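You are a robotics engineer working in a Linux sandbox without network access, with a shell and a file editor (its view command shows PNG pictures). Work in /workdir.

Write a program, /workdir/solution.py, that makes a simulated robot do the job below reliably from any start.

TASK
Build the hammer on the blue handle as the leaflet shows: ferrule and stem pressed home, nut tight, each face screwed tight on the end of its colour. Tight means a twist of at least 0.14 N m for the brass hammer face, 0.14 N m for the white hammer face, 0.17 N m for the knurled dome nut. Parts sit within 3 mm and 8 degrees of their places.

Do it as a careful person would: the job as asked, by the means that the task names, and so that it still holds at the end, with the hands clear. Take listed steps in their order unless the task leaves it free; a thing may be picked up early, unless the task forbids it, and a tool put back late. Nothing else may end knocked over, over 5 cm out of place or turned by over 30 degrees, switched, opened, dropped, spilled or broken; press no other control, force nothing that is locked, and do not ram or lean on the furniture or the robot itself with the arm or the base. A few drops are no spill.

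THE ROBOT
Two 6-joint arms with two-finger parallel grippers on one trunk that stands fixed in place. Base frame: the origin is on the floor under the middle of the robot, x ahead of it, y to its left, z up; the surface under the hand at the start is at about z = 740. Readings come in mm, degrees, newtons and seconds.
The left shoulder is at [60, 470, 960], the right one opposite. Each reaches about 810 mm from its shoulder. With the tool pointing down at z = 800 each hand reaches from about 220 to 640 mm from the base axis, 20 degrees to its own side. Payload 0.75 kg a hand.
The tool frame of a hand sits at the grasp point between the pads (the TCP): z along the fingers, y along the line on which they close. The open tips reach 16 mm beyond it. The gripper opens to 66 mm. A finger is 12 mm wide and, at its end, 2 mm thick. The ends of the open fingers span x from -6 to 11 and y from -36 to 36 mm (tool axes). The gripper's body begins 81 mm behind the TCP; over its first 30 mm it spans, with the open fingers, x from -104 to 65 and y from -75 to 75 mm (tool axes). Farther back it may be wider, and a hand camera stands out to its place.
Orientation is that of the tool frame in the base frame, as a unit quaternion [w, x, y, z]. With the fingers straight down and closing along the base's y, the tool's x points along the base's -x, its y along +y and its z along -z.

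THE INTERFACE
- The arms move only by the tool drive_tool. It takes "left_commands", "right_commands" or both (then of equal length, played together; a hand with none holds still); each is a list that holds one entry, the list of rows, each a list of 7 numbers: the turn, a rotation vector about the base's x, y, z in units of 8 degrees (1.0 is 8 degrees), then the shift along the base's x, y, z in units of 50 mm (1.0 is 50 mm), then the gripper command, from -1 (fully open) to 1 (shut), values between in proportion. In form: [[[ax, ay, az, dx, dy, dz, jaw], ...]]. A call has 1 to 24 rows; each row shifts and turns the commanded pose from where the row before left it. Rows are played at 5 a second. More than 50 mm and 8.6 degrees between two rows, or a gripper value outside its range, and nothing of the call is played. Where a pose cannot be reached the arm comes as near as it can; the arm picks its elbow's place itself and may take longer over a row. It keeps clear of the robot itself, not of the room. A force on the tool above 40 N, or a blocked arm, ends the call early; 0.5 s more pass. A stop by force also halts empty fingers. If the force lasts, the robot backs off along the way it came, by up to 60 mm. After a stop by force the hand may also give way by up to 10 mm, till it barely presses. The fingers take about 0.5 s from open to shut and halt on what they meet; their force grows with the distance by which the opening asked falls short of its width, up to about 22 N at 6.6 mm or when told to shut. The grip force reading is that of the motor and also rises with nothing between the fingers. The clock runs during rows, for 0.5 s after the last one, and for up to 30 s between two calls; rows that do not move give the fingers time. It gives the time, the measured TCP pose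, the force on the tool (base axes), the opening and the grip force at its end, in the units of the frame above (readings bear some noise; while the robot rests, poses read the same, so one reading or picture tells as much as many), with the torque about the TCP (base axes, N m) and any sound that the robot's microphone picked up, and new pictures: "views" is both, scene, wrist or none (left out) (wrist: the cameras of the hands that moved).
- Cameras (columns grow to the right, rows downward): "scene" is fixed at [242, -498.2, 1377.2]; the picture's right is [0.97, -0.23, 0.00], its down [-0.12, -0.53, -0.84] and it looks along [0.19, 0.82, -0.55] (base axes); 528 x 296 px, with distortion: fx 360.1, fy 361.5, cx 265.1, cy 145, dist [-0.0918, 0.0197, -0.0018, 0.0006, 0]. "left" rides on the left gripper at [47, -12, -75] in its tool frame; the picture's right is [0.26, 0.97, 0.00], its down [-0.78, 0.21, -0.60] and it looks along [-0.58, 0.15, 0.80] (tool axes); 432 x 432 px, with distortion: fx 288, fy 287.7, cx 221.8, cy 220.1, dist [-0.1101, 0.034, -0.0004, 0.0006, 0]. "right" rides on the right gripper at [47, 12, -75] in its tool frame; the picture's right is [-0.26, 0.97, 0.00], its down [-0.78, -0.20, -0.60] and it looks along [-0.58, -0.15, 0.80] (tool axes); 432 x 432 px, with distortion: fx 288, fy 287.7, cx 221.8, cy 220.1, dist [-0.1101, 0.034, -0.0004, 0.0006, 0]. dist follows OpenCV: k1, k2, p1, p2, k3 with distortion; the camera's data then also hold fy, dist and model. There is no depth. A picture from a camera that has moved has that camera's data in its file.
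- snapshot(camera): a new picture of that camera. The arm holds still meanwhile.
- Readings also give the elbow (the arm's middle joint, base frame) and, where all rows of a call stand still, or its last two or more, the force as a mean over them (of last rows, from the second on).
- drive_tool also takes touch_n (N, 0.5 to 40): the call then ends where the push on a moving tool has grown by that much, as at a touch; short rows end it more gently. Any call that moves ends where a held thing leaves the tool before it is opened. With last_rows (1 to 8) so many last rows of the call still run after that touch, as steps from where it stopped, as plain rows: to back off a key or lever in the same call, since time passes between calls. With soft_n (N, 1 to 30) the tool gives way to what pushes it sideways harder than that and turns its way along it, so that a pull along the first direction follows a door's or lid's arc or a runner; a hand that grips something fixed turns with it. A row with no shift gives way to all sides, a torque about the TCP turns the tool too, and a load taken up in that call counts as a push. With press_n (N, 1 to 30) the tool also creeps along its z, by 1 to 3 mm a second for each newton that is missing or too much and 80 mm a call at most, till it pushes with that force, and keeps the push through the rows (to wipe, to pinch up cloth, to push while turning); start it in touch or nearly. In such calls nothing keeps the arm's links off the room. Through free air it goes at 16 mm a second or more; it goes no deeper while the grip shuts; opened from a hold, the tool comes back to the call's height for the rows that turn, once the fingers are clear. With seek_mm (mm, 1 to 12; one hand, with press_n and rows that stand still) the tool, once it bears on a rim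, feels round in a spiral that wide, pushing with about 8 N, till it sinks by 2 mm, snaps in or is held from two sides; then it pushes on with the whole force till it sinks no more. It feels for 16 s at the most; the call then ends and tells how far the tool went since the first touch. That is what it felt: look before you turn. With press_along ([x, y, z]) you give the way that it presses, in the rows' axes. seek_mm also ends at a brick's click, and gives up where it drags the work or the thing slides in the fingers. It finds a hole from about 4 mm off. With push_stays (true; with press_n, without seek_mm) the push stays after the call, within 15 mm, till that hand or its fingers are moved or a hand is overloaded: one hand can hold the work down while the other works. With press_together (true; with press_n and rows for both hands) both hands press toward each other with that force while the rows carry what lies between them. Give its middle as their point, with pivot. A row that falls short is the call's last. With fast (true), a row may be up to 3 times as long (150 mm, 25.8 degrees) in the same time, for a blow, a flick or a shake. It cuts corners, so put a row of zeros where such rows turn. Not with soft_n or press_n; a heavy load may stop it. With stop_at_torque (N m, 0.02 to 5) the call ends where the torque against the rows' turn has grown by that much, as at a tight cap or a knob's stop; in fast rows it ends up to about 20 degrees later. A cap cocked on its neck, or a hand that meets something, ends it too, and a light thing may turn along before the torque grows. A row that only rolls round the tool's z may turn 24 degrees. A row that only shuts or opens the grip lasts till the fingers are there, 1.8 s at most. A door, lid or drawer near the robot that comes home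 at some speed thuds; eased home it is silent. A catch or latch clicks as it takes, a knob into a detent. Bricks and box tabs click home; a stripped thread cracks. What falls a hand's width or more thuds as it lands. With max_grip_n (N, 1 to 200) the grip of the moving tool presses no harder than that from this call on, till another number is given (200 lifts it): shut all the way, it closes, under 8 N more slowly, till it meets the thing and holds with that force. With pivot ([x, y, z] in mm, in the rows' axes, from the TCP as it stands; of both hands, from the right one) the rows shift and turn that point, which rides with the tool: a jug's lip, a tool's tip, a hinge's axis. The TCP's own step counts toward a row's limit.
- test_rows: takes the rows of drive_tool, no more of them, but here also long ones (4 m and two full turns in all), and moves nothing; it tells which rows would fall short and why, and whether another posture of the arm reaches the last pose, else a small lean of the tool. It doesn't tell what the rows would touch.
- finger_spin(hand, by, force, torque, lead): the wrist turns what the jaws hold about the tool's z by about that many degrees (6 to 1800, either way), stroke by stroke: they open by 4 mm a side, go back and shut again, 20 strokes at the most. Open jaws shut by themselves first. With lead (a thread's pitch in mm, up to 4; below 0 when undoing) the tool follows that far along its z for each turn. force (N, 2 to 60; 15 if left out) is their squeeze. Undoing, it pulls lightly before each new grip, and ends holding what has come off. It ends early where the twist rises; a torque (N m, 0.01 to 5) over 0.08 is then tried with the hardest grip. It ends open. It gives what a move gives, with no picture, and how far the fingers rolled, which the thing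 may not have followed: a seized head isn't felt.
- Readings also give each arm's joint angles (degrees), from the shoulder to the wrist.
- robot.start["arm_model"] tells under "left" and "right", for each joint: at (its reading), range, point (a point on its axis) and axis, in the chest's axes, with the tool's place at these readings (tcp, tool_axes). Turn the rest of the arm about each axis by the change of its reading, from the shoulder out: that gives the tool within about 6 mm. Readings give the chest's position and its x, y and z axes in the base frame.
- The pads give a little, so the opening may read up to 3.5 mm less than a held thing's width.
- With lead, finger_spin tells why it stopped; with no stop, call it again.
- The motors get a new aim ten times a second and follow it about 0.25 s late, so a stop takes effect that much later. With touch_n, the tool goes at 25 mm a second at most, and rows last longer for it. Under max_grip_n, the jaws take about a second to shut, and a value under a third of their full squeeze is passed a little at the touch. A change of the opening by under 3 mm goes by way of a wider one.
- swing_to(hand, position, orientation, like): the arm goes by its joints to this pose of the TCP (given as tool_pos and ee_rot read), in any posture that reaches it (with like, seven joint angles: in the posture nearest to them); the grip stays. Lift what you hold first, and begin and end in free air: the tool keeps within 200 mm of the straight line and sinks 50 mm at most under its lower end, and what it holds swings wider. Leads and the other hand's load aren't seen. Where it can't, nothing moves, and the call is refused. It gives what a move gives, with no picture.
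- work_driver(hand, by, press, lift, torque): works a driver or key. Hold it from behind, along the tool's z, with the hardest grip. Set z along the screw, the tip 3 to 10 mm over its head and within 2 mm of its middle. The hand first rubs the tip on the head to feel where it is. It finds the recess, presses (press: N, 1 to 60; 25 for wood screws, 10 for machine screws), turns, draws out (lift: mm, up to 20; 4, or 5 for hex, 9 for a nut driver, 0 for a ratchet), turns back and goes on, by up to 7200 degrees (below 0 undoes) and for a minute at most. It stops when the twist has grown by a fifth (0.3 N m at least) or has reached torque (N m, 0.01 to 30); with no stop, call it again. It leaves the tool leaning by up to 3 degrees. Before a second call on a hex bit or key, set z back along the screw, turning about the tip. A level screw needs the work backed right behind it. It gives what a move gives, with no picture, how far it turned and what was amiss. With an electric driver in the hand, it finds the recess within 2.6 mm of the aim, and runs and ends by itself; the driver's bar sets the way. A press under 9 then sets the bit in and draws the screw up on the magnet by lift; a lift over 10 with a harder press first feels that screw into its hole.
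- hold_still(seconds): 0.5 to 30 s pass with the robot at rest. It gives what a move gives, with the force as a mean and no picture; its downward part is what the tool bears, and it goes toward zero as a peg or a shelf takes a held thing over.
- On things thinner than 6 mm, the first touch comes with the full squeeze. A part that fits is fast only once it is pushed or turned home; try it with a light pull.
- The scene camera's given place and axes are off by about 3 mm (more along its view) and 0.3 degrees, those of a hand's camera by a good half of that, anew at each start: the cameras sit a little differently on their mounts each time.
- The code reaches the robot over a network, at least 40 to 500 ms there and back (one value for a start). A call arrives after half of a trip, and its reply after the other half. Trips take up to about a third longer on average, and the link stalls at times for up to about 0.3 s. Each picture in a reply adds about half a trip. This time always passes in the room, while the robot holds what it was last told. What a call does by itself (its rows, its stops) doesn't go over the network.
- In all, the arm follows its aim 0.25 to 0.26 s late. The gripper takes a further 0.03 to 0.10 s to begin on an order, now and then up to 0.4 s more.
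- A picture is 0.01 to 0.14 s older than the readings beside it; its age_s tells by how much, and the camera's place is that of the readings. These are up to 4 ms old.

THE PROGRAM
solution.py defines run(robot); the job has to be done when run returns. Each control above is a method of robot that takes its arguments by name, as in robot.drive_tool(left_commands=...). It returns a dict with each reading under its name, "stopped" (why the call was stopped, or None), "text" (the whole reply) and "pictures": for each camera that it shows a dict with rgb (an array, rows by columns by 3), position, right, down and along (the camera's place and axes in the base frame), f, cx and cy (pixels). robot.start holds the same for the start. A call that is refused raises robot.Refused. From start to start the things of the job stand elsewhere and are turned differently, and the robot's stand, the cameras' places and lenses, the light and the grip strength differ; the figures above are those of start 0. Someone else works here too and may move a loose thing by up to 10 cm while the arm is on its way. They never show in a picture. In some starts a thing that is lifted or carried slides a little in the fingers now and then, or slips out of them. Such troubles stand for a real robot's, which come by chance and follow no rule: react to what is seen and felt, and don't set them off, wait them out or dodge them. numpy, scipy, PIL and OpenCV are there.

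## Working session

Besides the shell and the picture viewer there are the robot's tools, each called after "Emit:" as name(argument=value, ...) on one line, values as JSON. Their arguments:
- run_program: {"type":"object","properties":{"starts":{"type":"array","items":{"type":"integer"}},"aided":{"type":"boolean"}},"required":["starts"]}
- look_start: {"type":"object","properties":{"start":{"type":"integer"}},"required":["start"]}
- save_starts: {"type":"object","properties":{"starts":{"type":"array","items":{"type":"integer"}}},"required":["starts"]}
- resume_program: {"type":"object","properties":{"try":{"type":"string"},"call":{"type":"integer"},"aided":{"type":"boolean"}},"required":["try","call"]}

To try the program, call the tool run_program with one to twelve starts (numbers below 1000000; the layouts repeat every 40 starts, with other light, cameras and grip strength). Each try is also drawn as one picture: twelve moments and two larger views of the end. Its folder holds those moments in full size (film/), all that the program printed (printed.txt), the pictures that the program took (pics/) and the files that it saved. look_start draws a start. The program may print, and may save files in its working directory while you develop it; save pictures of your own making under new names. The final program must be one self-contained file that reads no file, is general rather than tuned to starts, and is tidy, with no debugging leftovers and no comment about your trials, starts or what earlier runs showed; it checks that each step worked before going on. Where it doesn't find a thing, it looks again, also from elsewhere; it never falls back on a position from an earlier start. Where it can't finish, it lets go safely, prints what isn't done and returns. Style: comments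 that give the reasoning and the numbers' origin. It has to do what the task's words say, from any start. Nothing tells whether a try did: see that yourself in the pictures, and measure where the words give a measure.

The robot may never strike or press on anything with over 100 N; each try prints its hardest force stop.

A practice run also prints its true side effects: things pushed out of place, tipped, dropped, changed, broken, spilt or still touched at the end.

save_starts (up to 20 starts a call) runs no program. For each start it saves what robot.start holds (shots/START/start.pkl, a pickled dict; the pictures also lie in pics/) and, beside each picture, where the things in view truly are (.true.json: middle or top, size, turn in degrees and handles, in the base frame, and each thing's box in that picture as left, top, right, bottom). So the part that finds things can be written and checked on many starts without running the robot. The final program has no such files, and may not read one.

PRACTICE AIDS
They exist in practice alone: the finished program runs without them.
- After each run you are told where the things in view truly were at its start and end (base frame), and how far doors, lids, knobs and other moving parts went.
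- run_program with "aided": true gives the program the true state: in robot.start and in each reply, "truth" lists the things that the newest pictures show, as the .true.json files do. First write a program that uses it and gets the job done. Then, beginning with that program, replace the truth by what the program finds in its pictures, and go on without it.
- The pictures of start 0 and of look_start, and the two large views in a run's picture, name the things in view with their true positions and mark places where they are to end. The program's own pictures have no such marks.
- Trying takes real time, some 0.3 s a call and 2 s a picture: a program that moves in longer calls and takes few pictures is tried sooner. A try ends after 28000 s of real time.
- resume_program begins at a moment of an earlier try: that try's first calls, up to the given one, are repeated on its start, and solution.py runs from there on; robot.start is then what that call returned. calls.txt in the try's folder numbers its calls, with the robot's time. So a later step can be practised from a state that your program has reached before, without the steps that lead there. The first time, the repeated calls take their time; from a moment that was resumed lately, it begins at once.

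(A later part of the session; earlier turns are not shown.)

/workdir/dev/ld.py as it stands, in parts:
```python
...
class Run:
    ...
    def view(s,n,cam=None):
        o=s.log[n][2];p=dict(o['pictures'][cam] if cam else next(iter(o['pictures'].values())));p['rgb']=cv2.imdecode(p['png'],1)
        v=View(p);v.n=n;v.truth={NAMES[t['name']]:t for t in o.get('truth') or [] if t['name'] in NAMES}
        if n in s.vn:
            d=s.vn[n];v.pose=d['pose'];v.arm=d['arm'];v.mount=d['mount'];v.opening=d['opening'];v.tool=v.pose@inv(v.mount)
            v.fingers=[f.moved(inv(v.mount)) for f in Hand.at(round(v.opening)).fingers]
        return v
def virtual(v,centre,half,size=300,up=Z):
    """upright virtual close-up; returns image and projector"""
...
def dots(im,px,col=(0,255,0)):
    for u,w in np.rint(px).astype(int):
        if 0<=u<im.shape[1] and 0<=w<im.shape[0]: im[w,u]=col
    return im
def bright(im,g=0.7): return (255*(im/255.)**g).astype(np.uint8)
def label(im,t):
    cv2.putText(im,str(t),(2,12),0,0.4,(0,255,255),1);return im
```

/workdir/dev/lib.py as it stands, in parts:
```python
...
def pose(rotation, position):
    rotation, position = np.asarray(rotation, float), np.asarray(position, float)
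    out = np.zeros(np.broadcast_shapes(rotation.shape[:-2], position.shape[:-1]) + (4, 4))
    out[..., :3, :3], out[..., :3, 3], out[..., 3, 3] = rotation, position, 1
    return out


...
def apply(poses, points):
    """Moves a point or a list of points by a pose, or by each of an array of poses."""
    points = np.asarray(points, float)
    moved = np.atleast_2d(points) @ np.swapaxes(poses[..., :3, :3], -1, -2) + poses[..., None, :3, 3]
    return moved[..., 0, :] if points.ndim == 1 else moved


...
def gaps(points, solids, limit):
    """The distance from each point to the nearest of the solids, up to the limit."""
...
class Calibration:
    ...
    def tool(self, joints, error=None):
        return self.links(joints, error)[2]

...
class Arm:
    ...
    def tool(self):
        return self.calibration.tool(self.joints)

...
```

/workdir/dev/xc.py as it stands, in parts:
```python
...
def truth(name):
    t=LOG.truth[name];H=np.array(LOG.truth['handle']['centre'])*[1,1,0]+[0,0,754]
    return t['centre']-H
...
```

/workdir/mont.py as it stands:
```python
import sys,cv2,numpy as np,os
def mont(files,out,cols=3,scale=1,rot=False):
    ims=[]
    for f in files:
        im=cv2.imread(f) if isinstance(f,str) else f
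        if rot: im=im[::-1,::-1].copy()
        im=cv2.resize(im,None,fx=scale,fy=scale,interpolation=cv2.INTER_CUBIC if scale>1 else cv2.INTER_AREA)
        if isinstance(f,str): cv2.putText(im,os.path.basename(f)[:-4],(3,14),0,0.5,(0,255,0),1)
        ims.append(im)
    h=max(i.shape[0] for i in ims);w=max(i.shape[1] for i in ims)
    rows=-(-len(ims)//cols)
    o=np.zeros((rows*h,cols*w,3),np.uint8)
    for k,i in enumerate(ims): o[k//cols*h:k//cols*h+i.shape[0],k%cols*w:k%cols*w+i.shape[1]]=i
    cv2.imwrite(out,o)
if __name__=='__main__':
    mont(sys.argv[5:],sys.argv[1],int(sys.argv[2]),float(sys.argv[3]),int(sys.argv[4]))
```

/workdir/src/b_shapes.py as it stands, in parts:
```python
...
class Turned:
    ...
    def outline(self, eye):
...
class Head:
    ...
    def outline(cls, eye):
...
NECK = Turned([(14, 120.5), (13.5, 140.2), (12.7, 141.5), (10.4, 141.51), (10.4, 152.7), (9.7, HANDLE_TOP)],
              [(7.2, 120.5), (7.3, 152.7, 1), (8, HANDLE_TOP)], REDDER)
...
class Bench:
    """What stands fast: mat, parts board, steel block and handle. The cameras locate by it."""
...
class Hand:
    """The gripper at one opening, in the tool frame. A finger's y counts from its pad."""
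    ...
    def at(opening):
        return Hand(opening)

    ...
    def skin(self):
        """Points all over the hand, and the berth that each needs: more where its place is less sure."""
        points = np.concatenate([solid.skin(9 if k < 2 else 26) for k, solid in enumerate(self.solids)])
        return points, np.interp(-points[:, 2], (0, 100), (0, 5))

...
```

```bash
cd /workdir && cat dev/harness.py dev/xc.py dev/x3.py dev/ld.py
```

```text
import pickle, time, traceback, zlib
np.set_printoptions(precision=2,suppress=True,linewidth=220)
NAMES={'hammer ferrule':'ferrule','steel hammer stem':'stem','copper neck sleeve':'sleeve','black hammer head':'head','knurled dome nut':'nut','brass hammer face':'brass face','white hammer face':'white face','drilled hammer handle':'handle','steel holding block':'block'}
def extra(o):
    return ' | '.join(l for l in o['text'].split('\n') if l and not l.startswith(('left_','right_','chest','time_s','left joints','right joints')))
class Log:
    def __init__(s,robot):
        s.r=robot;s.start=robot.start;s.Refused=robot.Refused;s.log=[('start',{},robot.start)];s.truth={};s.notes=[];s.see(robot.start);s.f=open('dbg.txt','w');s.t0=time.time()
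    def see(s,o):
        for t in o.get('truth') or []:
            if t['name'] in NAMES: s.truth[NAMES[t['name']]]=dict(t,n=len(s.log)-1)
    def __getattr__(s,n):
        def f(**k):
            o=getattr(s.r,n)(**k);s.log.append((n,k,o));s.see(o)
            e=extra(o)
            if e and n!='snapshot': dbg('   call',n,{a:b for a,b in k.items() if 'commands' not in a},'stopped=',o.get('stopped'),e)
            return o
        return f
    def save(s):
        for n,k,o in s.log:
            for p in (o.get('pictures') or {}).values():
                if 'rgb' in p: p['png']=cv2.imencode('.png',np.asarray(p.pop('rgb')))[1]
        pickle.dump((s.log,s.notes),open('log.pkl','wb'))
def dbg(*a):
    print(f'[{len(LOG.log)-1}]',*a,file=LOG.f,flush=True)
def note(kind,**k): LOG.notes.append(dict(k,kind=kind,n=len(LOG.log)-1))
_snap=Arm.snapshot
def snap(self):
    v=_snap(self);v.n=len(LOG.log)-1;note('view',arm=self.name,pose=v.pose,mount=self.mount,opening=self.opening,of=v.n);return v
Arm.snapshot=snap
_sight=Arm.sight_bench
def sight(self,view):
    before=self.calibration.tool(view.joints);n0=len(self.calibration.sightings)
    fit=_sight(self,view)
    dbg('   sight',self.name,view.n,'n',fit.count,'sup %.2f'%fit.support,'used',len(self.calibration.sightings)-n0,'chg',untwist(inv(before)@self.calibration.tool(view.joints)))
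    for v in self.views: note('view',arm=self.name,pose=v.pose,mount=self.mount,of=v.n)
    return fit
Arm.sight_bench=sight
_run=globals().get('run')
def run(robot):
    global LOG
    LOG=Log(robot)
    try: globals().get('main',_run)(LOG)
    except Exception: dbg(traceback.format_exc());print(traceback.format_exc()[-700:])
    finally:
        print('calls',len(LOG.log),'real %.0f cpu %.0f'%(time.time()-LOG.t0,time.process_time()));LOG.save()
def cam_poses(arm,target,dist,elev,azims,rolls=np.arange(-180,180,20)):
    out=[]
    for a in azims:
        d=np.array([np.cos(np.radians(a))*np.cos(np.radians(elev)),np.sin(np.radians(a))*np.cos(np.radians(elev)),np.sin(np.radians(elev))])
        out.append(frame(target+dist*d,-d)@turn(Z,rolls))
    return np.concatenate(out)
def pickview(arm,cams,gap=15):
    q=arm.calibration.joints(cams@inv(arm.mount));q=q[leeway(q)>3]
    if not len(q): return None
    q=q[arm.clearance(q,arm.cell.solids()+arm.other.solids())>gap]
    if not len(q): return None
    return q[sweep(q,arm.joints).argmin()]
def calibrate(cell):
    for a in cell.arms: a.aim(a.joints+a.lead.mean(0))
    for a in cell.arms[::-1]: a.travel(cell.PARK[a.name])
    for a,s in zip(cell.arms,(1,-1)):
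        vs=[]
        for t,d,e,az,r in [((-20,90*s,0),400,75,130*s,0),((-20,60*s,0),350,60,150*s,60),((-30,0,0),380,70,100*s,-60),((-40,100*s,0),300,88,100*s,100)]:
            q=a.calibration.joints(cam_poses(a,np.array(t),d,e,[az-20,az,az+20])@inv(a.mount));q=q[leeway(q)>3]
            q=q[a.clearance(q,cell.solids())>24] if len(q) else q
            if not len(q): dbg('no view');continue
            a.travel(q[abs(q[:,5]-r).argmin()]);vs.append(a.snapshot())
        m0=a.mount;f=a.find_mount(vs);dbg('mount',f.support,untwist(inv(m0)@a.mount))
        for v in vs: a.sight_bench(v)
        dbg(a.calibration.error)
        a.travel(cell.PARK[a.name])

def truth(name):
    t=LOG.truth[name];H=np.array(LOG.truth['handle']['centre'])*[1,1,0]+[0,0,754]
    return t['centre']-H
def tr(name):
    t=LOG.truth[name];return f"TRUTH {name} {truth(name)} tilt {t['tilt']} yaw {t['yaw']} @{t['n']} "+str({k:v for k,v in t.items() if k not in('name','centre','size','yaw','tilt','foot_top_z','box','n')})
def setup(robot):
    cell=Cell(robot);calibrate(cell);cell.parts=make_parts()
    for p in cell.parts: fromtruth(p)
    return cell
def fromtruth(p):
    t=LOG.truth[p.name];p.pose=shift(truth(p.name))@turn(X,180*((p.name=='white face')!=(t['tilt']>150)))@shift(-Z*p.shape.length/2)
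def st(a,t=''):
    s=f"{t} {a.name} w {a.opening} F {a.reading('ft_force')} T {a.reading('torque')} lead {a.command-a.joints}"
    if a.held is not None: P=a.tool@a.grip;s+=f" part {P[:3,3]} ax {np.degrees(P[:3,2])}"
    else: s+=f" tool {a.tool[:3,3]}"
    dbg(s)
def grip_of(part,phi,cx=3,k=0):
    h,d=part.holds[k];return shift([cx,0,d])@turn(Y,180+phi)@shift(-h*Z)
def choose(arm,tools,opening,but=(),backs=(0,20,45),back=None,near=1):
    path=np.array([tools@shift(-b*Z) if back is None else shift(b*back)@tools for b in backs]);q=arm.calibration.joints(path)
    ok=np.flatnonzero(leeway(q).min(0)>1)
    if not len(ok): raise Trouble('no reach')
    c=arm.clearance(q[:,ok],[s for s in arm.cell.solids(but) if s not in(Bench.table,Bench.mat,Bench.board,Bench.neck,Bench.handle)],opening).min(0)
    i=(np.minimum(c,10)+0.05*np.minimum(leeway(q).min(0)[ok],30)-near*0.003*sweep(q[0,ok],arm.joints)).argmax();dbg('choose gap',c[i],q[0,ok[i]])
    return tools[ok[i]]
def inhand(a):
    v=a.look();T=a.tool;h,d=a.held.holds[0]
    f=Fit(a.held.shape,T@a.grip,[v],spread((2,0.4,2),(3,6,2 if a.held.name=='head' else 0.1)),(8,5,3,2,2),pivot=T@shift(apply(a.grip,h*Z)))
    a.grip=inv(T)@f.pose;dbg('inhand',f.move,f.count,round(f.support,2),'sd',np.sqrt(np.diag(f.covariance)),'centre',apply(f.pose,Z*a.held.shape.length/2),'tilt %.1f'%angle(f.pose[:3,2],Z),tr(a.held.name));note('fit',name=a.held.name,pose=f.pose,views=[v.n]);return v
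def pick(a,p,phi=0,cx=3,psis=np.arange(0,360,15)):
    fromtruth(p);g=grip_of(p,phi,cx);w=2*p.shape.radius+18 if p.name!='stem' else 36
    for k in range(3):
        T=choose(a,p.pose@turn(Z,psis)@inv(g),w,[p]);rel=inv(p.pose)@T
        a.jaw=1-w/33;a.travel(T@shift(-45*Z));v=a.look();old=p.pose;fromtruth(p)
        if norm(old-p.pose)<2:break
    f=Fit(p.shape,p.pose,[v],spread((2,2,0.5),(0.1,0.1,5 if p.name=='head' else .01)),(8,4,2,2));p.pose=f.pose;dbg('seen',p.name,f.move,f.support)
    T=p.pose@rel;a.glide(T@shift(-12*Z));a.settle(T@shift(-6*Z),1,3);a.settle(T,0.8,4);dbg('miss',untwist(inv(T)@a.tool))
    a.open(0);a.held,a.grip=p,inv(a.tool)@p.pose;a.grip[1,3]-=apply(a.grip,p.holds[0][0]*Z)[1];st(a,'shut')
    a.glide(shift(50*Z)@a.tool);inhand(a);st(a,'lifted')
def hover(a,seat,gap,psis=np.arange(0,360,15)):
    p=a.held;T=choose(a,seat@turn(Z,psis)@inv(a.grip),a.opening+10,a.cell.parts,(0,gap,gap+20),seat[:3,2]);S=T@a.grip
    a.travel(S@shift((gap+20)*Z)@inv(a.grip));inhand(a)
    a.settle(S@shift((gap+5)*Z)@inv(a.grip),1,2);inhand(a);a.settle(S@shift(gap*Z)@inv(a.grip),0.5,7);st(a,'hover');return S
def press(a,n,along,rest=6,**k):
    d=inv(a.calibration.shoulder)[:3,:3]@along
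    a.play([a.command],rest=rest,press_n=n,press_along=list(d),**k);st(a,f'press {n}')
def sync(a): a.aim(a.joints+a.lead.mean(0));st(a,'sync')
def release(a,up=45):
    p=a.held;p.pose=a.tool@a.grip;a.open(a.opening+16);a.held=None;st(a,'open');a.glide(a.tool@shift(-up*Z));v=a.look();dbg(tr(p.name));note('fit',name=p.name,pose=p.pose,views=[v.n])
def main(robot):
    cell=setup(robot);L,R=cell.arms;fe,stem,sl,head,nut,br,wh=cell.parts
    pick(L,fe);hover(L,shift(141.5*Z),15)
    for n in(3,8,15,25): press(L,n,-Z,12);L.snapshot();dbg(tr('ferrule'))
    sync(L);inhand(L);release(L)
    pick(L,stem);hover(L,shift(123.6*Z),33)
    for n in(3,8,15,25): press(L,n,-Z,16);L.snapshot();dbg(tr('stem'))
    sync(L);inhand(L);release(L)
    pick(L,sl);hover(L,shift(156.7*Z),truth('stem')[2]+52-156.7+3)
    for n in(3,): press(L,n,-Z,6);L.snapshot();dbg(tr('sleeve'))
    sync(L);inhand(L);release(L)
import sys; sys.path.insert(0,'/workdir/dev')
from lib import *
import pickle,glob
from mont import mont
np.set_printoptions(precision=2,suppress=True,linewidth=220)
NAMES={'hammer ferrule':'ferrule','steel hammer stem':'stem','copper neck sleeve':'sleeve','black hammer head':'head','knurled dome nut':'nut','brass hammer face':'brass face','white hammer face':'white face','drilled hammer handle':'handle','steel holding block':'block'}
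class Run:
    def __init__(s,name):
        s.name=name;s.log,s.notes=pickle.load(open(f'/workdir/runs/{name}/log.pkl','rb'))
        s.vn={}
        for n in s.notes:
            if n['kind']=='view': s.vn[n['of']]={**s.vn.get(n['of'],{}),**n}
    def view(s,n,cam=None):
        o=s.log[n][2];p=dict(o['pictures'][cam] if cam else next(iter(o['pictures'].values())));p['rgb']=cv2.imdecode(p['png'],1)
        v=View(p);v.n=n;v.truth={NAMES[t['name']]:t for t in o.get('truth') or [] if t['name'] in NAMES}
        if n in s.vn:
            d=s.vn[n];v.pose=d['pose'];v.arm=d['arm'];v.mount=d['mount'];v.opening=d['opening'];v.tool=v.pose@inv(v.mount)
            v.fingers=[f.moved(inv(v.mount)) for f in Hand.at(round(v.opening)).fingers]
        return v
def virtual(v,centre,half,size=300,up=Z):
    """upright virtual close-up; returns image and projector"""
    F=frame(v.eye,centre-v.eye,np.cross(centre-v.eye,up)+1e-6);d=norm(centre-v.eye)
    g=(np.arange(size)+.5)/size*2*half-half;xx,yy=np.meshgrid(g,g)
    px=v.project(apply(F,np.stack([xx,yy,0*xx+d],-1).reshape(-1,3))).reshape(size,size,2).astype(np.float32)
    im=cv2.remap(v.rgb,px[...,0],px[...,1],cv2.INTER_CUBIC)[...,::-1].copy()
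    def pr(P):
        c=apply(inv(F),P);return (c[...,:2]/c[...,2:]*d+half)/(2*half)*size-.5
    return im,pr
def dots(im,px,col=(0,255,0)):
    for u,w in np.rint(px).astype(int):
        if 0<=u<im.shape[1] and 0<=w<im.shape[0]: im[w,u]=col
    return im
def bright(im,g=0.7): return (255*(im/255.)**g).astype(np.uint8)
def label(im,t):
    cv2.putText(im,str(t),(2,12),0,0.4,(0,255,255),1);return im
```

View /workdir/runs/013_start6/film.png

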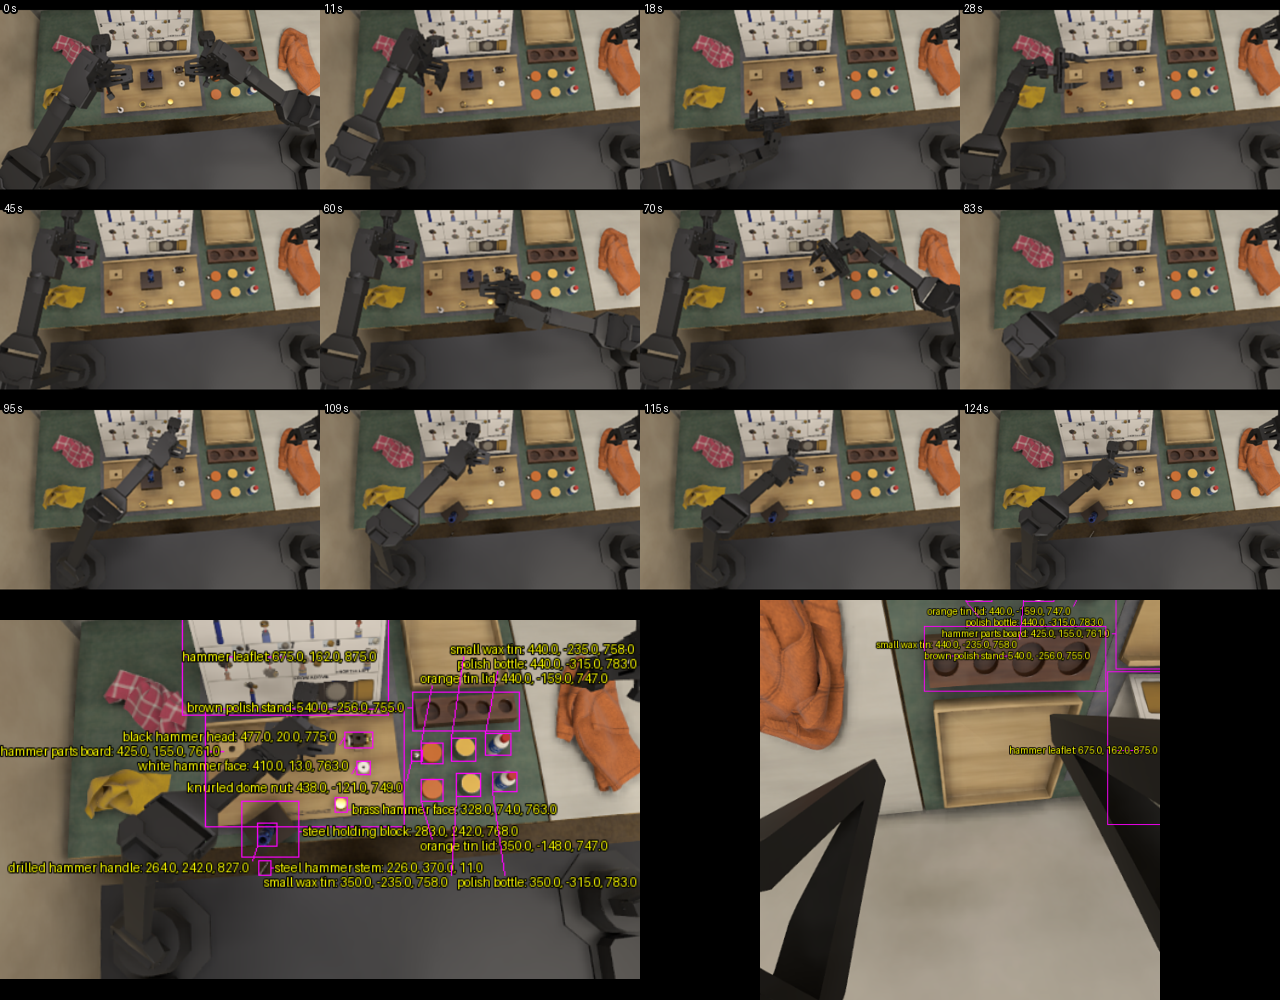

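```bash
cd /workdir && cut -c1-260 runs/013_start6/dbg.txt | grep -v sight | head -50
```

```text
[15] mount 0.900515058498855 [-0.05 -0.66 -1.33  0.05  0.02  0.07]
[15] [ 3.49 -0.94 -0.92 -0.25 -0.08  0.5   0.13  0.31  0.21 -1.78 -0.14 -0.43  0.51  0.13 -1.14  0.15 -0.   -0.  ]
[27] mount 0.8842668712957489 [ 0.47  1.28  1.93 -0.22 -0.18 -0.01]
[27] [ 5.78 -3.71 -0.09 -0.07  0.03 -0.85 -0.21 -0.02  0.08  2.54  1.14  0.18 -0.28  0.21 -1.05 -0.06  0.21  0.  ]
[28] choose gap 24.39815945453598 [-45.79  26.93 112.9    1.59  40.29 -14.6 ]
[30] seen ferrule [-0.08  0.13 -0.75 -0.02 -0.    0.  ] 0.7932642455594507
[32]    call swing_to {'hand': 'left', 'position': [313.86696727413135, 207.38444049798017, 757.5226955455948], 'orientation': [-0.026533872399831578, 0.28349505234369937, 0.958282072837254, 0.02493948256978485], 'like': [45.8, 22.7, 0.0, 111.5, -2.1, 41.6, 15
[33]    call swing_to {'hand': 'left', 'position': [295.48066854982386, 224.55482927881155, 734.6182564718974], 'orientation': [-0.06771235817982656, 0.28685018435611725, 0.9544539652346984, 0.04636417293934451], 'like': [45.8, 22.9, 0.0, 111.6, -2.1, 40.4, 15
[34]    call swing_to {'hand': 'left', 'position': [276.02735799229816, 243.42723057081128, 715.02660447062], 'orientation': [-0.10870569940312753, 0.2762565388584961, 0.9523906869198292, 0.06940731318511505], 'like': [45.8, 23.1, 0.0, 111.5, -2.2, 40.1, 14.9]
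[35]    call swing_to {'hand': 'left', 'position': [257.2728437164735, 267.5839352623609, 694.16172755324], 'orientation': [-0.15317260020899007, 0.27213131980937855, 0.945688354116971, 0.09031188300305157], 'like': [46.1, 23.3, 0.0, 111.5, -2.2, 39.6, 15.0]} 
[36]    call swing_to {'hand': 'left', 'position': [233.8928465125933, 291.57748699390976, 678.2543787768886], 'orientation': [-0.1996521892253037, 0.2627446329786521, 0.9366353227911013, 0.11755225764938129], 'like': [46.0, 23.4, 0.0, 111.5, -1.9, 38.9, 14.6]
[37]    call swing_to {'hand': 'left', 'position': [209.56720347829008, 316.52792510850446, 667.8171027771797], 'orientation': [-0.24888452559501315, 0.2523800913397319, 0.9239874508797303, 0.1435547736282981], 'like': [46.1, 23.6, 0.0, 111.3, -2.0, 38.6, 14.6
[38]    call swing_to {'hand': 'left', 'position': [184.0099303446087, 341.6570827045607, 661.6620380907669], 'orientation': [-0.2980712421244669, 0.24094235108828974, 0.9079794209962873, 0.16933307154147878], 'like': [46.1, 23.7, 0.0, 111.2, -2.2, 38.5, 14.7]
[38] miss [-28.4   -7.85 -29.72   1.27  -6.74   0.86]
[39]    call drive_tool {} stopped= None stops so far: 7, the hardest at 64 N
[39] shut left w 0.0 F [-1.7  2.8  1.4] T [-0.25 -0.34 -0.03] lead [ 0.75 25.35 11.83 -3.27  9.64 -0.36] part [-113.12   41.45   -0.38] ax [-0.    0.02 57.3 ]
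[40]    call drive_tool {} stopped= None stops so far: 7, the hardest at 64 N
[41] inhand [ 0.33 -0.08 -0.18 -1.14  2.12 -0.  ] 133 0.09 sd [0.1  0.11 0.63 1.08 0.93 0.1 ] centre [-88.03   9.98  41.14] tilt 0.5 TRUTH ferrule [-109.   48.    6.] tilt 0 yaw -170.0 @41 {}
[41] lifted left w 0.0 F [-1.9  0.4 -4.6] T [-0.05 -0.11  0.05] lead [ 0.77 16.51 17.77 -1.86 11.42 -1.01] part [-88.05   9.94  35.34] ax [ 0.28  0.37 57.29]
[41] choose gap 26.0 [-39.75  27.83  72.99   3.16  70.29 -23.  ]
[42]    call drive_tool {} stopped= None stops so far: 7, the hardest at 64 N
[43] inhand [ 0.55  0.48 -2.81  1.03  0.46 -0.  ] 132 0.11 sd [0.08 0.11 0.52 1.02 0.83 0.1 ] centre [ 42.14 -54.   111.27] tilt 6.7 TRUTH ferrule [-109.   48.    6.] tilt 0 yaw -170.0 @43 {}
[44]    call swing_to {'hand': 'left', 'position': [268.1586127207896, 305.54016774157583, 838.0245910444855], 'orientation': [-0.27609030947034985, 0.05655103934510473, 0.9520804897703045, 0.11882281752379113], 'like': [44.4, 48.8, 0.0, 43.5, -10.3, 81.2, 22.
[45]    call swing_to {'hand': 'left', 'position': [464.5352349556983, 138.98953673472784, 955.6341676365373], 'orientation': [0.08282922594318318, 0.16036010749622268, 0.9835686935529785, -0.004071893409709833], 'like': [35.0, 23.5, 0.0, 113.4, 4.6, 79.0, 25.
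[46] inhand [ 0.17 -0.15  1.07  0.68  0.65  0.  ] 133 0.09 sd [0.1  0.12 0.6  0.95 0.83 0.1 ] centre [ -5.14  -0.12 150.97] tilt 2.7 TRUTH ferrule [-196.  -85. -694.] tilt 83 yaw -86.0 @44 {}
[47]    call swing_to {'hand': 'left', 'position': [469.9381859612296, 150.6567666448866, 986.4515481337929], 'orientation': [0.11660537130246115, 0.1407835746945825, 0.9829712422094723, -0.01872723868585233], 'like': [40.8, 29.2, 0.0, 70.4, -4.6, 73.9, 23.8]}
[48]    call swing_to {'hand': 'left', 'position': [462.71660304139255, 138.63025357896367, 962.3816139489625], 'orientation': [0.09101306157250719, 0.15085264818335253, 0.9843056643958892, -0.01012226246625883], 'like': [40.1, 26.1, 0.0, 71.3, -5.4, 72.2, 24.
[49]    call swing_to {'hand': 'left', 'position': [470.8118345661607, 144.38098452317064, 982.7166902005085], 'orientation': [0.1164725200845379, 0.1493571467304109, 0.9817308934211523, -0.01819471594210255], 'like': [41.0, 27.8, 0.0, 71.4, -5.0, 72.8, 24.5]}
[50]    call swing_to {'hand': 'left', 'position': [468.7131230920958, 146.32876912895057, 978.1038458371344], 'orientation': [0.11254605848239611, 0.14508551962333402, 0.9828675614276857, -0.015966634238264936], 'like': [40.7, 27.4, 0.0, 70.9, -5.3, 72.6, 24.
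[51]    call swing_to {'hand': 'left', 'position': [464.87291388771, 142.48089173448676, 964.1790635937621], 'orientation': [0.09451940396480062, 0.14619855556769976, 0.9846827506136608, -0.009588809517975253], 'like': [40.6, 27.0, 0.0, 71.7, -5.3, 71.5, 24.2]
[52]    call swing_to {'hand': 'left', 'position': [467.52796674440924, 141.96754201905213, 980.0512967161955], 'orientation': [0.11230399400419701, 0.15136347246910237, 0.9819464043031113, -0.01606770702344788], 'like': [40.6, 27.4, 0.0, 71.7, -5.2, 72.4, 24.
[53]    call swing_to {'hand': 'left', 'position': [465.70080883953557, 141.83103609283955, 978.0917389354225], 'orientation': [0.10969875312198774, 0.15317026421064067, 0.9819255607264857, -0.01808996730511528], 'like': [40.6, 27.5, 0.0, 71.3, -5.5, 72.6, 24.
[53] hover left w 0.0 F [ 7.5 -6.7 -1.6] T [0.13 0.07 0.14] lead [-0.14 -2.   -0.36 -0.07 -0.23  0.49] part [  0.11  -1.01 156.69] ax [ 0.03  0.15 57.3 ]
[54]    call drive_tool {'press_n': 3, 'press_along': [np.float64(-0.007344077064440037), np.float64(-0.002109448929795833), np.float64(-0.999970806952525)]} stopped= None stops so far: 7, the hardest at 64 N
[54] press 3 left w 0.0 F [ 1.9 -1.8  3.3] T [ 0.07  0.14 -0.04] lead [-0.13 -1.88 -5.07 -0.08  6.09  0.5 ] part [  1.6   -2.71 133.74] ax [-1.23  1.31 57.27]
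[55] TRUTH ferrule [-221.  -75. -702.] tilt 180 yaw -141.0 @55 {}
[56]    call drive_tool {'press_n': 8, 'press_along': [np.float64(-0.007344077064440037), np.float64(-0.002109448929795833), np.float64(-0.999970806952525)]} stopped= None stops so far: 7, the hardest at 64 N
[56] press 8 left w 0.0 F [ 1.7 -0.4  3.7] T [ 0.05  0.17 -0.1 ] lead [-0.09 -4.1  -9.64 -0.42 12.84  1.26] part [ 0.86 -1.97 92.18] ax [-1.27  1.26 57.27]
[57] TRUTH ferrule [-221.  -75. -702.] tilt 180 yaw -141.0 @57 {}
[58]    call drive_tool {'press_n': 15, 'press_along': [np.float64(-0.007344077064440037), np.float64(-0.002109448929795833), np.float64(-0.999970806952525)]} stopped= None stops so far: 7, the hardest at 64 N
[58] press 15 left w 0.0 F [ 2.1 -0.9  2.8] T [ 0.07  0.14 -0.03] lead [ -0.06 -10.67 -14.45  -1.32  24.16   2.89] part [ 0.88 -1.1  14.29] ax [-1.37  1.14 57.27]
[59] TRUTH ferrule [-221.  -75. -702.] tilt 180 yaw -141.0 @59 {}
[60]    call drive_tool {'press_n': 25, 'press_along': [np.float64(-0.007344077064440037), np.float64(-0.002109448929795833), np.float64(-0.999970806952525)]} stopped= None stops so far: 7, the hardest at 64 N
[60] press 25 left w 0.0 F [-11.2   9.9  24.8] T [ 0.29  0.44 -0.06] lead [ -0.   -15.58 -15.54  -2.56  31.89   4.37] part [  6.82  -4.72 -31.07] ax [-2.94  2.06 57.18]
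[61] TRUTH ferrule [-221.  -75. -702.] tilt 180 yaw -141.0 @61 {}
[62]    call swing_to {'hand': 'left', 'position': [474.5424553237146, 135.19846700380776, 785.9186989533038], 'orientation': [0.13097912667284087, 0.15154654939431778, 0.9792575122852153, -0.03054237017107598], 'like': [40.8, 40.9, 0.0, 86.4, -7.6, 40.1, 28.5
[62] sync left w 0.0 F [-2.1  2.2  0.8] T [-0.12 -0.04 -0.01] lead [ 0.06 -1.2  -0.63  0.01 -0.07  0.11] part [  7.01  -4.92 -30.77] ax [-2.93  2.06 57.18]
[63] inhand [ 0.23 -0.01  0.66 -2.16  0.27  0.  ] 133 0.08 sd [0.1  0.12 0.63 1.05 0.92 0.1 ] centre [  6.65  -4.66 -25.68] tilt 3.2 TRUTH ferrule [-221.  -75. -702.] tilt 180 yaw -141.0 @63 {}
[64]    call drive_tool {} stopped= None stops so far: 7, the hardest at 64 N
[64] open left w 16.0 F [-2.8  1.7 -0.8] T [-0.13 -0.03 -0.01] lead [ 0.24 -1.13 -0.67 -0.02  0.05  0.31] tool [ 32.94 -12.55  19.76]
```

```bash
cd /workdir && cat > t.py <<'E'
from dev.ld import *
r=Run('013_start6')
v=r.view(30)
o=r.log[30][2]
def rp(o,a='left'): return pose(Rotation.from_quat(np.roll(o[a+'_ee_rot'],-1)).as_matrix(),o[a+'_tool_pos'])
C=v.tool@inv(rp(r.log[29][2]))
for n in (29,31,32,35,38):
    T=C@rp(r.log[n][2]);h=Hand.at(46)
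    print(n,T[:3,3],[round(float(gaps(apply(T,s.skin(5)),[Bench.handle,Bench.neck],50).min()),1) for s in h.solids],r.log[n][2]['left_ft_force'])
print(r.log[32][2]['stopped'])
E
python3 t.py
```

```text
29 [-102.6    45.23   64.65] [50.0, 50.0, 50.0, 50.0, 50.0, 50.0, 50.0, 50.0, 12.5, 50.0] [1.7, -0.9, 4.0]
31 [-92.33  34.12  52.9 ] [50.0, 50.0, 50.0, 50.0, 50.0, 50.0, 50.0, 50.0, 5.8, 44.3] [-7.9, 9.7, 27.3]
32 [-90.16  31.68  51.31] [50.0, 50.0, 50.0, 50.0, 50.0, 50.0, 50.0, 50.0, 5.1, 43.2] [1.2, -1.7, -0.3]
35 [-88.    26.92  49.27] [50.0, 50.0, 50.0, 50.0, 50.0, 50.0, 50.0, 50.0, 4.2, 41.3] [1.0, -2.3, -0.1]
38 [-85.64  24.79  48.07] [49.6, 50.0, 50.0, 50.0, 50.0, 50.0, 50.0, 50.0, 3.5, 39.0] [-1.2, 1.8, 2.7]
stopped (left hand): the force on the tool passed its limit at 45 N (the readings are from after the stop); the commanded pose is now the measured one
```

```bash
cd /workdir && cat >> t.py <<'E'
for n in (29,31,32,35,38):
    T=C@rp(r.log[n][2]);print(apply(inv(T),np.array([0,0,153.5])),inv(T)[:3,2])
print(r.log[31][2]['stopped'])
print(r.log[0][2].keys())
print(r.log[0][2]['arm_model']['left'])
E
python3 t.py
```

```text
29 [-102.6    45.23   64.65] [50.0, 50.0, 50.0, 50.0, 50.0, 50.0, 50.0, 50.0, 12.5, 50.0] [1.7, -0.9, 4.0]
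31 [-92.33  34.12  52.9 ] [50.0, 50.0, 50.0, 50.0, 50.0, 50.0, 50.0, 50.0, 5.8, 44.3] [-7.9, 9.7, 27.3]
32 [-90.16  31.68  51.31] [50.0, 50.0, 50.0, 50.0, 50.0, 50.0, 50.0, 50.0, 5.1, 43.2] [1.2, -1.7, -0.3]
35 [-88.    26.92  49.27] [50.0, 50.0, 50.0, 50.0, 50.0, 50.0, 50.0, 50.0, 4.2, 41.3] [1.0, -2.3, -0.1]
38 [-85.64  24.79  48.07] [49.6, 50.0, 50.0, 50.0, 50.0, 50.0, 50.0, 50.0, 3.5, 39.0] [-1.2, 1.8, 2.7]
stopped (left hand): the force on the tool passed its limit at 45 N (the readings are from after the stop); the commanded pose is now the measured one
[-112.82   11.51  -87.21] [-0.02 -0.01 -1.  ]
[-104.31   14.53  -93.37] [-0.07 -0.02 -1.  ]
[-102.85   14.98  -93.66] [-0.09 -0.02 -1.  ]
[-100.35   18.73  -94.41] [-0.11 -0.03 -0.99]
[-98.25  20.63 -94.79] [-0.12 -0.02 -0.99]
None
dict_keys(['stopped', 'text', 'time_s', 'left_tool_pos', 'left_ee_rot', 'left_ft_force', 'left_torque', 'left_gripper_width', 'left_grasp_force', 'left_joint angles', 'left_elbow', 'right_tool_pos', 'right_ee_rot', 'right_ft_force', 'right_torque', 'right_gripper_width', 'right_grasp_force', 'right_joint angles', 'right_elbow', 'chest position', 'chest axes', 'truth', 'pictures', 'arm_model'])
{'at': [37.58, -4.42, 0.0, 85.22, 0.09, 100.32, 37.38], 'range': [[-175.0, 175.0], [-104.0, 70.0], [0.0, 0.0], [2.0, 178.0], [-175.0, 175.0], [-105.0, 126.0], [-175.0, 175.0]], 'point': [[60.0, 470.0, -48.0], [60.0, 470.0, 0.0], [60.0, 470.0, 0.0], [88.7, 447.9, 303.7], [245.2, 327.5, 335.7], [323.4, 267.3, 351.6], [321.7, 268.4, 246.9]], 'axis': [[0.0, 0.0, -1.0], [0.6098, 0.7925, 0.0], [0.0, 0.0, 0.0], [0.6098, 0.7925, 0.0], [-0.7824, 0.602, -0.1598], [0.61, 0.7924, -0.0015], [0.0165, -0.0108, 0.9998]], 'slides': [False, False, False, False, False, False, False], 'tcp': [320.2, 269.5, 151.9], 'tool_axes':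 [[-0.9999, 0.0028, 0.0158], [0.0029, 0.9999, 0.0108], [-0.0157, 0.0108, -0.9998]]}
```

```bash
cd /workdir && cut -c1-230 runs/013_start21/dbg.txt | grep -v 'sight\|call swing' | head -70
```

```text
[15] mount 0.9000037578366119 [ 1.37  0.86  2.45 -0.27  0.15 -0.21]
[15] [ 0.16  1.92  4.05  0.46  0.32 -0.43 -0.11 -0.21 -0.26  3.31  1.19 -1.74  0.2   0.07 -1.06  0.12 -0.05 -0.01]
[27] mount 0.9190131146968838 [ 0.1   2.97  0.1  -0.32 -0.1  -0.16]
[27] [ 3.26  3.71 -1.58  0.22 -0.02  0.61  0.15  0.   -0.33 -0.5  -0.21  2.41 -0.32  0.39 -0.96 -0.1   0.11  0.01]
[28] choose gap 10.521000000000038 [-55.57  52.24  62.48  -3.17  64.36  20.19]
[30] seen ferrule [-0.67  0.63 -0.26 -0.02 -0.02 -0.  ] 0.5859536240556955
[37] miss [-0.24  0.13  0.02  0.02  0.01  0.14]
[38] shut left w 26.4 F [  8.6 -13.3   0.2] T [0.01 0.1  0.09] lead [ 0.21 -2.03 -0.39 -0.15  0.14  0.3 ] part [-21.86 -90.16  -0.06] ax [-0.02  0.02 57.3 ]
[40] inhand [ 0.27  0.2  -0.84  0.16 -0.01 -0.  ] 113 0.9 sd [0.06 0.04 0.14 0.29 0.25 0.1 ] centre [-23.36 -88.38  54.79] tilt 0.4 TRUTH ferrule [-23. -89.  54.] tilt 0 yaw 17.0 @40 {}
[40] lifted left w 26.4 F [-1.8 -0.5 -4.5] T [-0.03 -0.09  0.12] lead [ 0.21 -2.03 -1.38  0.05  0.29  0.34] part [-23.4  -88.38  48.99] ax [ 0.35  0.03 57.29]
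[40] choose gap 26.0 [-47.64  29.34  75.98  -2.74  73.16  13.09]
[42] inhand [-0.05  0.    0.07 -0.25  0.13  0.  ] 113 0.87 sd [0.07 0.04 0.14 0.29 0.28 0.1 ] centre [  1.44  -3.23 182.64] tilt 0.4 TRUTH ferrule [  2.  -4. 182.] tilt 0 yaw 32.0 @42 {}
[45] inhand [-0.    0.01  0.05  0.08 -0.2  -0.  ] 113 0.86 sd [0.07 0.04 0.14 0.31 0.27 0.1 ] centre [  0.48   0.41 165.32] tilt 0.4 TRUTH ferrule [  1.   0. 165.] tilt 0 yaw 32.0 @45 {}
[52] hover left w 26.4 F [-1.9  2.9  1.5] T [-0.07 -0.01  0.08] lead [-0.51 -0.42 -0.48  0.33  0.14 -0.26] part [  0.38   0.56 157.29] ax [ 0.01  0.11 57.3 ]
[53]    call drive_tool {'press_n': 3, 'press_along': [np.float64(-0.003488581262880012), np.float64(0.005047894534093054), np.float64(-0.9999811741035652)]} stopped= None heard: snap
[53] press 3 left w 26.4 F [ 1.2 -1.8  5.4] T [-0.02 -0.08  0.05] lead [-0.43 -1.19 -2.25  0.26  3.03 -0.2 ] part [  0.89  -0.65 141.65] ax [-0.26  0.32 57.29]
[54] TRUTH ferrule [  0.   0. 147.] tilt 1 yaw 32.0 @54 {}
[55] press 8 left w 26.4 F [ 1.8 -0.9 12.8] T [0.26 0.17 0.05] lead [-0.4  -1.14 -2.34  0.27  3.43 -0.19] part [  1.44  -1.68 141.6 ] ax [-0.49  0.6  57.29]
[56] TRUTH ferrule [  0.  -1. 147.] tilt 1 yaw 32.0 @56 {}
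[57] press 15 left w 26.4 F [ 2.9 -2.  18.6] T [0.26 0.13 0.03] lead [-0.37 -0.77 -3.03  0.28  4.94 -0.36] part [  2.92  -3.87 141.34] ax [-1.27  1.5  57.26]
[58] TRUTH ferrule [  2.  -2. 147.] tilt 2 yaw 32.0 @58 {}
[59] press 25 left w 26.4 F [ 2.  -1.6 27.3] T [0.42 0.34 0.01] lead [-0.36 -0.57 -3.71  0.53  6.68 -0.65] part [  4.41  -6.94 139.73] ax [-1.92  2.6  57.2 ]
[60] TRUTH ferrule [  2.  -4. 147.] tilt 3 yaw 33.0 @60 {}
[61] sync left w 26.4 F [-2.3  2.7 -1. ] T [-0.13  0.02 -0.09] lead [-0.04 -1.11 -0.58  0.01 -0.29  0.02] part [  3.45  -6.11 140.3 ] ax [-1.85  2.29 57.22]
[62] inhand [ 0.73 -0.25 -2.01 -3.97 -3.05 -0.  ] 113 0.64 sd [0.07 0.05 0.15 0.49 0.4  0.1 ] centre [  2.77  -5.41 148.01] tilt 7.5 TRUTH ferrule [  1.  -3. 148.] tilt 3 yaw 33.0 @62 {}
[63] open left w 42.4 F [ 2.2 -1.3 -0.3] T [ 0.03  0.11 -0.02] lead [-0.06 -1.12 -0.52 -0.09 -0.02 -0.07] tool [  6.28 -10.58 160.01]
[65] TRUTH ferrule [  0.  -1. 147.] tilt 0 yaw 32.0 @65 {}
[65] choose gap 26.0 [-33.94  18.22 109.58  -3.08  51.39  11.73]
[67] seen stem [ 0.57  0.5  -0.85 -0.04 -0.02  0.  ] 0.7907316154045992
[72] miss [-0.22  0.37  0.28 -0.09 -0.3  -0.01]
[73] shut left w 8.5 F [-3.9  1.5  3. ] T [-0.08 -0.14 -0.11] lead [ 0.29 -0.32 -0.28 -0.11  0.07 -0.05] part [ -5.4  143.52  -0.85] ax [-0.02  0.04 57.3 ]
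[75] inhand [ 0.44  0.25 -0.73  0.32 -0.36 -0.  ] 125 0.7 sd [0.2  0.07 0.32 0.06 0.14 0.1 ] centre [ -8.52 145.61  99.85] tilt 0.6 TRUTH stem [ -8. 145. 100.] tilt 1 yaw -43.0 @75 {}
[75] lifted left w 8.4 F [-0.6 -1.  -6.9] T [-0.01 -0.13  0.05] lead [ 0.26 -1.82 -0.78 -0.09 -0.07  0.09] part [ -9.07 145.45  47.86] ax [ 0.6   0.17 57.29]
[75] choose gap 26.0 [-47.86  26.45  70.91  -2.63  81.45  72.81]
[77] inhand [ 1.14 -0.24 -1.66 -0.27 -0.91 -0.  ] 124 0.76 sd [0.2  0.06 0.3  0.06 0.14 0.1 ] centre [ -0.65  -2.31 227.19] tilt 0.9 TRUTH stem [  0.  -3. 226.] tilt 0 yaw -118.0 @77 {}
[80] inhand [-0.28  0.09  0.45  0.07  0.55 -0.  ] 124 0.78 sd [0.2  0.07 0.31 0.06 0.14 0.1 ] centre [  0.71   0.55 214.01] tilt 0.6 TRUTH stem [  1.   0. 212.] tilt 1 yaw -117.0 @80 {}
[87] hover left w 8.4 F [ 2.7 -4.5 -3.3] T [ 0.03  0.13 -0.04] lead [ 0.34 -1.98 -1.    0.19  0.14 -0.38] part [  1.26  -1.34 157.94] ax [-0.32  0.35 57.29]
[88] press 3 left w 8.4 F [ 7.8 -8.7  5. ] T [ 0.09  0.06 -0.04] lead [ 0.27 -1.23 -2.94  0.07  2.88 -0.36] part [  4.98  -3.84 154.31] ax [-1.43  1.44 57.26]
[89] TRUTH stem [  3.  -2. 205.] tilt 2 yaw -118.0 @89 {}
[90] press 8 left w 8.4 F [ 3.7 -3.8  9.3] T [ 0.06 -0.07 -0.01] lead [ 0.21 -0.41 -4.3   0.07  4.48 -0.36] part [  6.39  -4.76 154.21] ax [-2.12  2.23 57.21]
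[91] TRUTH stem [  3.  -2. 205.] tilt 3 yaw -118.0 @91 {}
[92] press 15 left w 8.4 F [ 0.7 -1.7 17.3] T [0.23 0.   0.01] lead [ 0.24  0.48 -5.84 -0.05  6.69 -0.32] part [  9.11  -7.28 154.09] ax [-3.23  3.33 57.11]
[93] TRUTH stem [  4.  -3. 205.] tilt 5 yaw -118.0 @93 {}
[94] press 25 left w 8.4 F [ 1.6 -2.9 28.2] T [0.36 0.03 0.11] lead [  0.21  -0.15 -11.89  -0.07  14.67  -0.3 ] part [ 12.55 -11.08 118.06] ax [-4.08  4.32 56.99]
[95] TRUTH stem [  3.  -2. 204.] tilt 6 yaw -115.0 @95 {}
[96] sync left w 8.4 F [-2.6  3.1 -1.6] T [-0.02  0.04 -0.07] lead [ 0.06 -1.23 -0.71  0.05 -0.24 -0.1 ] part [ 11.26  -9.6  118.86] ax [-3.92  4.02 57.02]
[97] inhand [-1.16 -0.73  0.62 -0.36 -0.17  0.  ] 121 0.39 sd [0.29 0.1  0.46 0.11 0.19 0.1 ] centre [  6.7   -6.81 170.01] tilt 6.0 TRUTH stem [  3.  -2. 205.] tilt 6 yaw -115.0 @97 {}
[98] open left w 24.4 F [-0.7  2.4 -2.2] T [-0.1  -0.03 -0.03] lead [-0.   -1.29 -0.54 -0.06 -0.33 -0.14] tool [  4.7   -5.96 205.23]
[100] TRUTH stem [  0.   3. 204.] tilt 10 yaw -109.0 @100 {}
[100] choose gap 26.0 [-31.02  12.18 137.03  -2.99  29.83  44.48]
[102] choose gap 26.0 [-30.86  12.52 136.4   -3.03  30.11  44.69]
[104] seen sleeve [-0.56  0.61  1.44 -0.    0.02 -0.  ] 0.567860522945622
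[111] miss [-0.54  0.33  0.3  -0.16 -0.3  -0.2 ]
[112] shut left w 16.3 F [ 3.2 -1.2 -0.3] T [ 0.   -0.06  0.02] lead [-0.34 -1.04 -0.09  0.13 -0.22 -0.13] part [-87.24 218.43   1.44] ax [ 0.02  0.   57.3 ]
[114] inhand [ 1.14 -0.17 -1.2  -0.2   0.17  0.  ] 89 0.48 sd [0.11 0.06 0.2  0.19 0.18 0.1 ] centre [-89.42 220.7   69.19] tilt 0.6 TRUTH sleeve [-89. 219.  67.] tilt 1 yaw 120.0 @114 {}
[114] lifted left w 16.3 F [-0.5  0.7 -5.7] T [ 0.   -0.11  0.04] lead [-0.27 -1.14 -0.66 -0.07 -0.15  0.17] part [-89.49 220.88  52.19] ax [ 0.23 -0.6  57.29]
[114] choose gap 26.0 [-47.66  27.72  73.81  -3.63  77.57  73.28]
[116] inhand [-1.08 -0.2   0.2  -1.72 -5.61  0.  ] 78 0.34 sd [0.18 0.09 0.38 0.24 0.22 0.1 ] centre [ -1.64  -1.09 286.74] tilt 5.5 TRUTH sleeve [ -1.  -3. 286.] tilt 1 yaw 75.0 @116 {}
[118] inhand [ 0.8  -0.39 -2.04  0.48  0.07 -0.  ] 83 0.32 sd [0.15 0.08 0.32 0.23 0.22 0.1 ] centre [  0.06   0.12 277.49] tilt 0.7 TRUTH sleeve [  0.  -3. 275.] tilt 5 yaw 75.0 @118 {}
[124] hover left w 16.2 F [ 11.5 -12.9   4. ] T [0.03 0.11 0.09] lead [-0.32 -2.11  0.06 -0.06 -0.33  0.25] part [ -0.12  -0.06 253.41] ax [-0.05 -0.23 57.3 ]
[125] press 3 left w 16.2 F [  9.  -10.7   2.2] T [0.1  0.   0.06] lead [-0.32 -1.24 -4.32  0.13  3.5   0.19] part [ -0.59  -0.23 238.05] ax [-0.11  0.1  57.3 ]
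[126] TRUTH sleeve [ -1.  -3. 252.] tilt 5 yaw 74.0 @126 {}
[127] sync left w 16.2 F [ 7.  -9.   1.7] T [ 0.04  0.11 -0.02] lead [ 0.   -1.36 -0.61 -0.01  0.24 -0.15] part [  0.06  -0.12 236.88] ax [-0.21  0.05 57.3 ]
[128] inhand [ 1.88 -0.47 -5.29  0.19 -1.17 -0.  ] 85 0.44 sd [0.12 0.06 0.19 0.19 0.19 0.1 ] centre [  0.33   1.18 259.37] tilt 1.1 TRUTH sleeve [  0.  -3. 251.] tilt 5 yaw 74.0 @128 {}
[129]    call drive_tool {} stopped= None heard: snap, thud
[129] open left w 32.2 F [-4.2  4.1 -4.7] T [-0.04 -0.15  0.05] lead [ 0.05 -1.29 -0.68  0.15 -0.15 -0.09] tool [ -3.36  -3.83 263.74]
[131] TRUTH sleeve [-13. -92.  11.] tilt 92 yaw 128.0 @131 {}
```

```bash
cd /workdir && rm -f v/*.png && cat > t.py <<'E'
from dev.ld import *
r=Run('013_start21')
ims=[]
for n in (80,89,91,93,95,100,116,118,126,128,131):
    v=r.view(n)
    im,pr=virtual(v,np.array([0,0,160.]),45,300)
    for nm in('handle','stem','block'):
        if nm in v.truth: print(n,nm,v.truth[nm]['centre'],v.truth[nm]['tilt'])
    p,_,_=NECK.outline(v.eye);im=bright(im)
    ims.append(label(dots(im,pr(p)),n))
mont(ims,'v/a.png',4,1,0)
E
python3 t.py
```

```text
80 handle [385.0, 105.0, 833.0] 0
80 stem [386.0, 105.0, 966.0] 1
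80 block [385.0, 105.0, 772.0] 0
89 handle [386.0, 104.0, 834.0] 1
89 stem [389.0, 102.0, 959.0] 2
89 block [385.0, 105.0, 772.0] 0
91 handle [387.0, 104.0, 834.0] 1
91 stem [390.0, 102.0, 959.0] 3
91 block [385.0, 105.0, 772.0] 0
93 handle [388.0, 103.0, 834.0] 3
93 stem [392.0, 100.0, 959.0] 5
93 block [385.0, 105.0, 772.0] 0
95 handle [388.0, 102.0, 834.0] 4
95 stem [391.0, 100.0, 958.0] 6
95 block [385.0, 105.0, 772.0] 0
100 handle [388.0, 104.0, 834.0] 3
100 stem [388.0, 107.0, 958.0] 10
100 block [385.0, 105.0, 772.0] 0
116 handle [385.0, 105.0, 833.0] 0
116 stem [378.0, 115.0, 952.0] 14
116 block [385.0, 105.0, 772.0] 0
118 handle [385.0, 105.0, 833.0] 0
118 stem [378.0, 115.0, 952.0] 14
118 block [385.0, 105.0, 772.0] 0
126 handle [385.0, 105.0, 833.0] 0
126 stem [378.0, 115.0, 952.0] 14
126 block [385.0, 105.0, 772.0] 0
128 handle [385.0, 105.0, 833.0] 0
128 stem [378.0, 115.0, 952.0] 14
128 block [385.0, 105.0, 772.0] 0
131 handle [385.0, 105.0, 833.0] 0
131 stem [379.0, 114.0, 952.0] 13
131 block [385.0, 105.0, 772.0] 0
```

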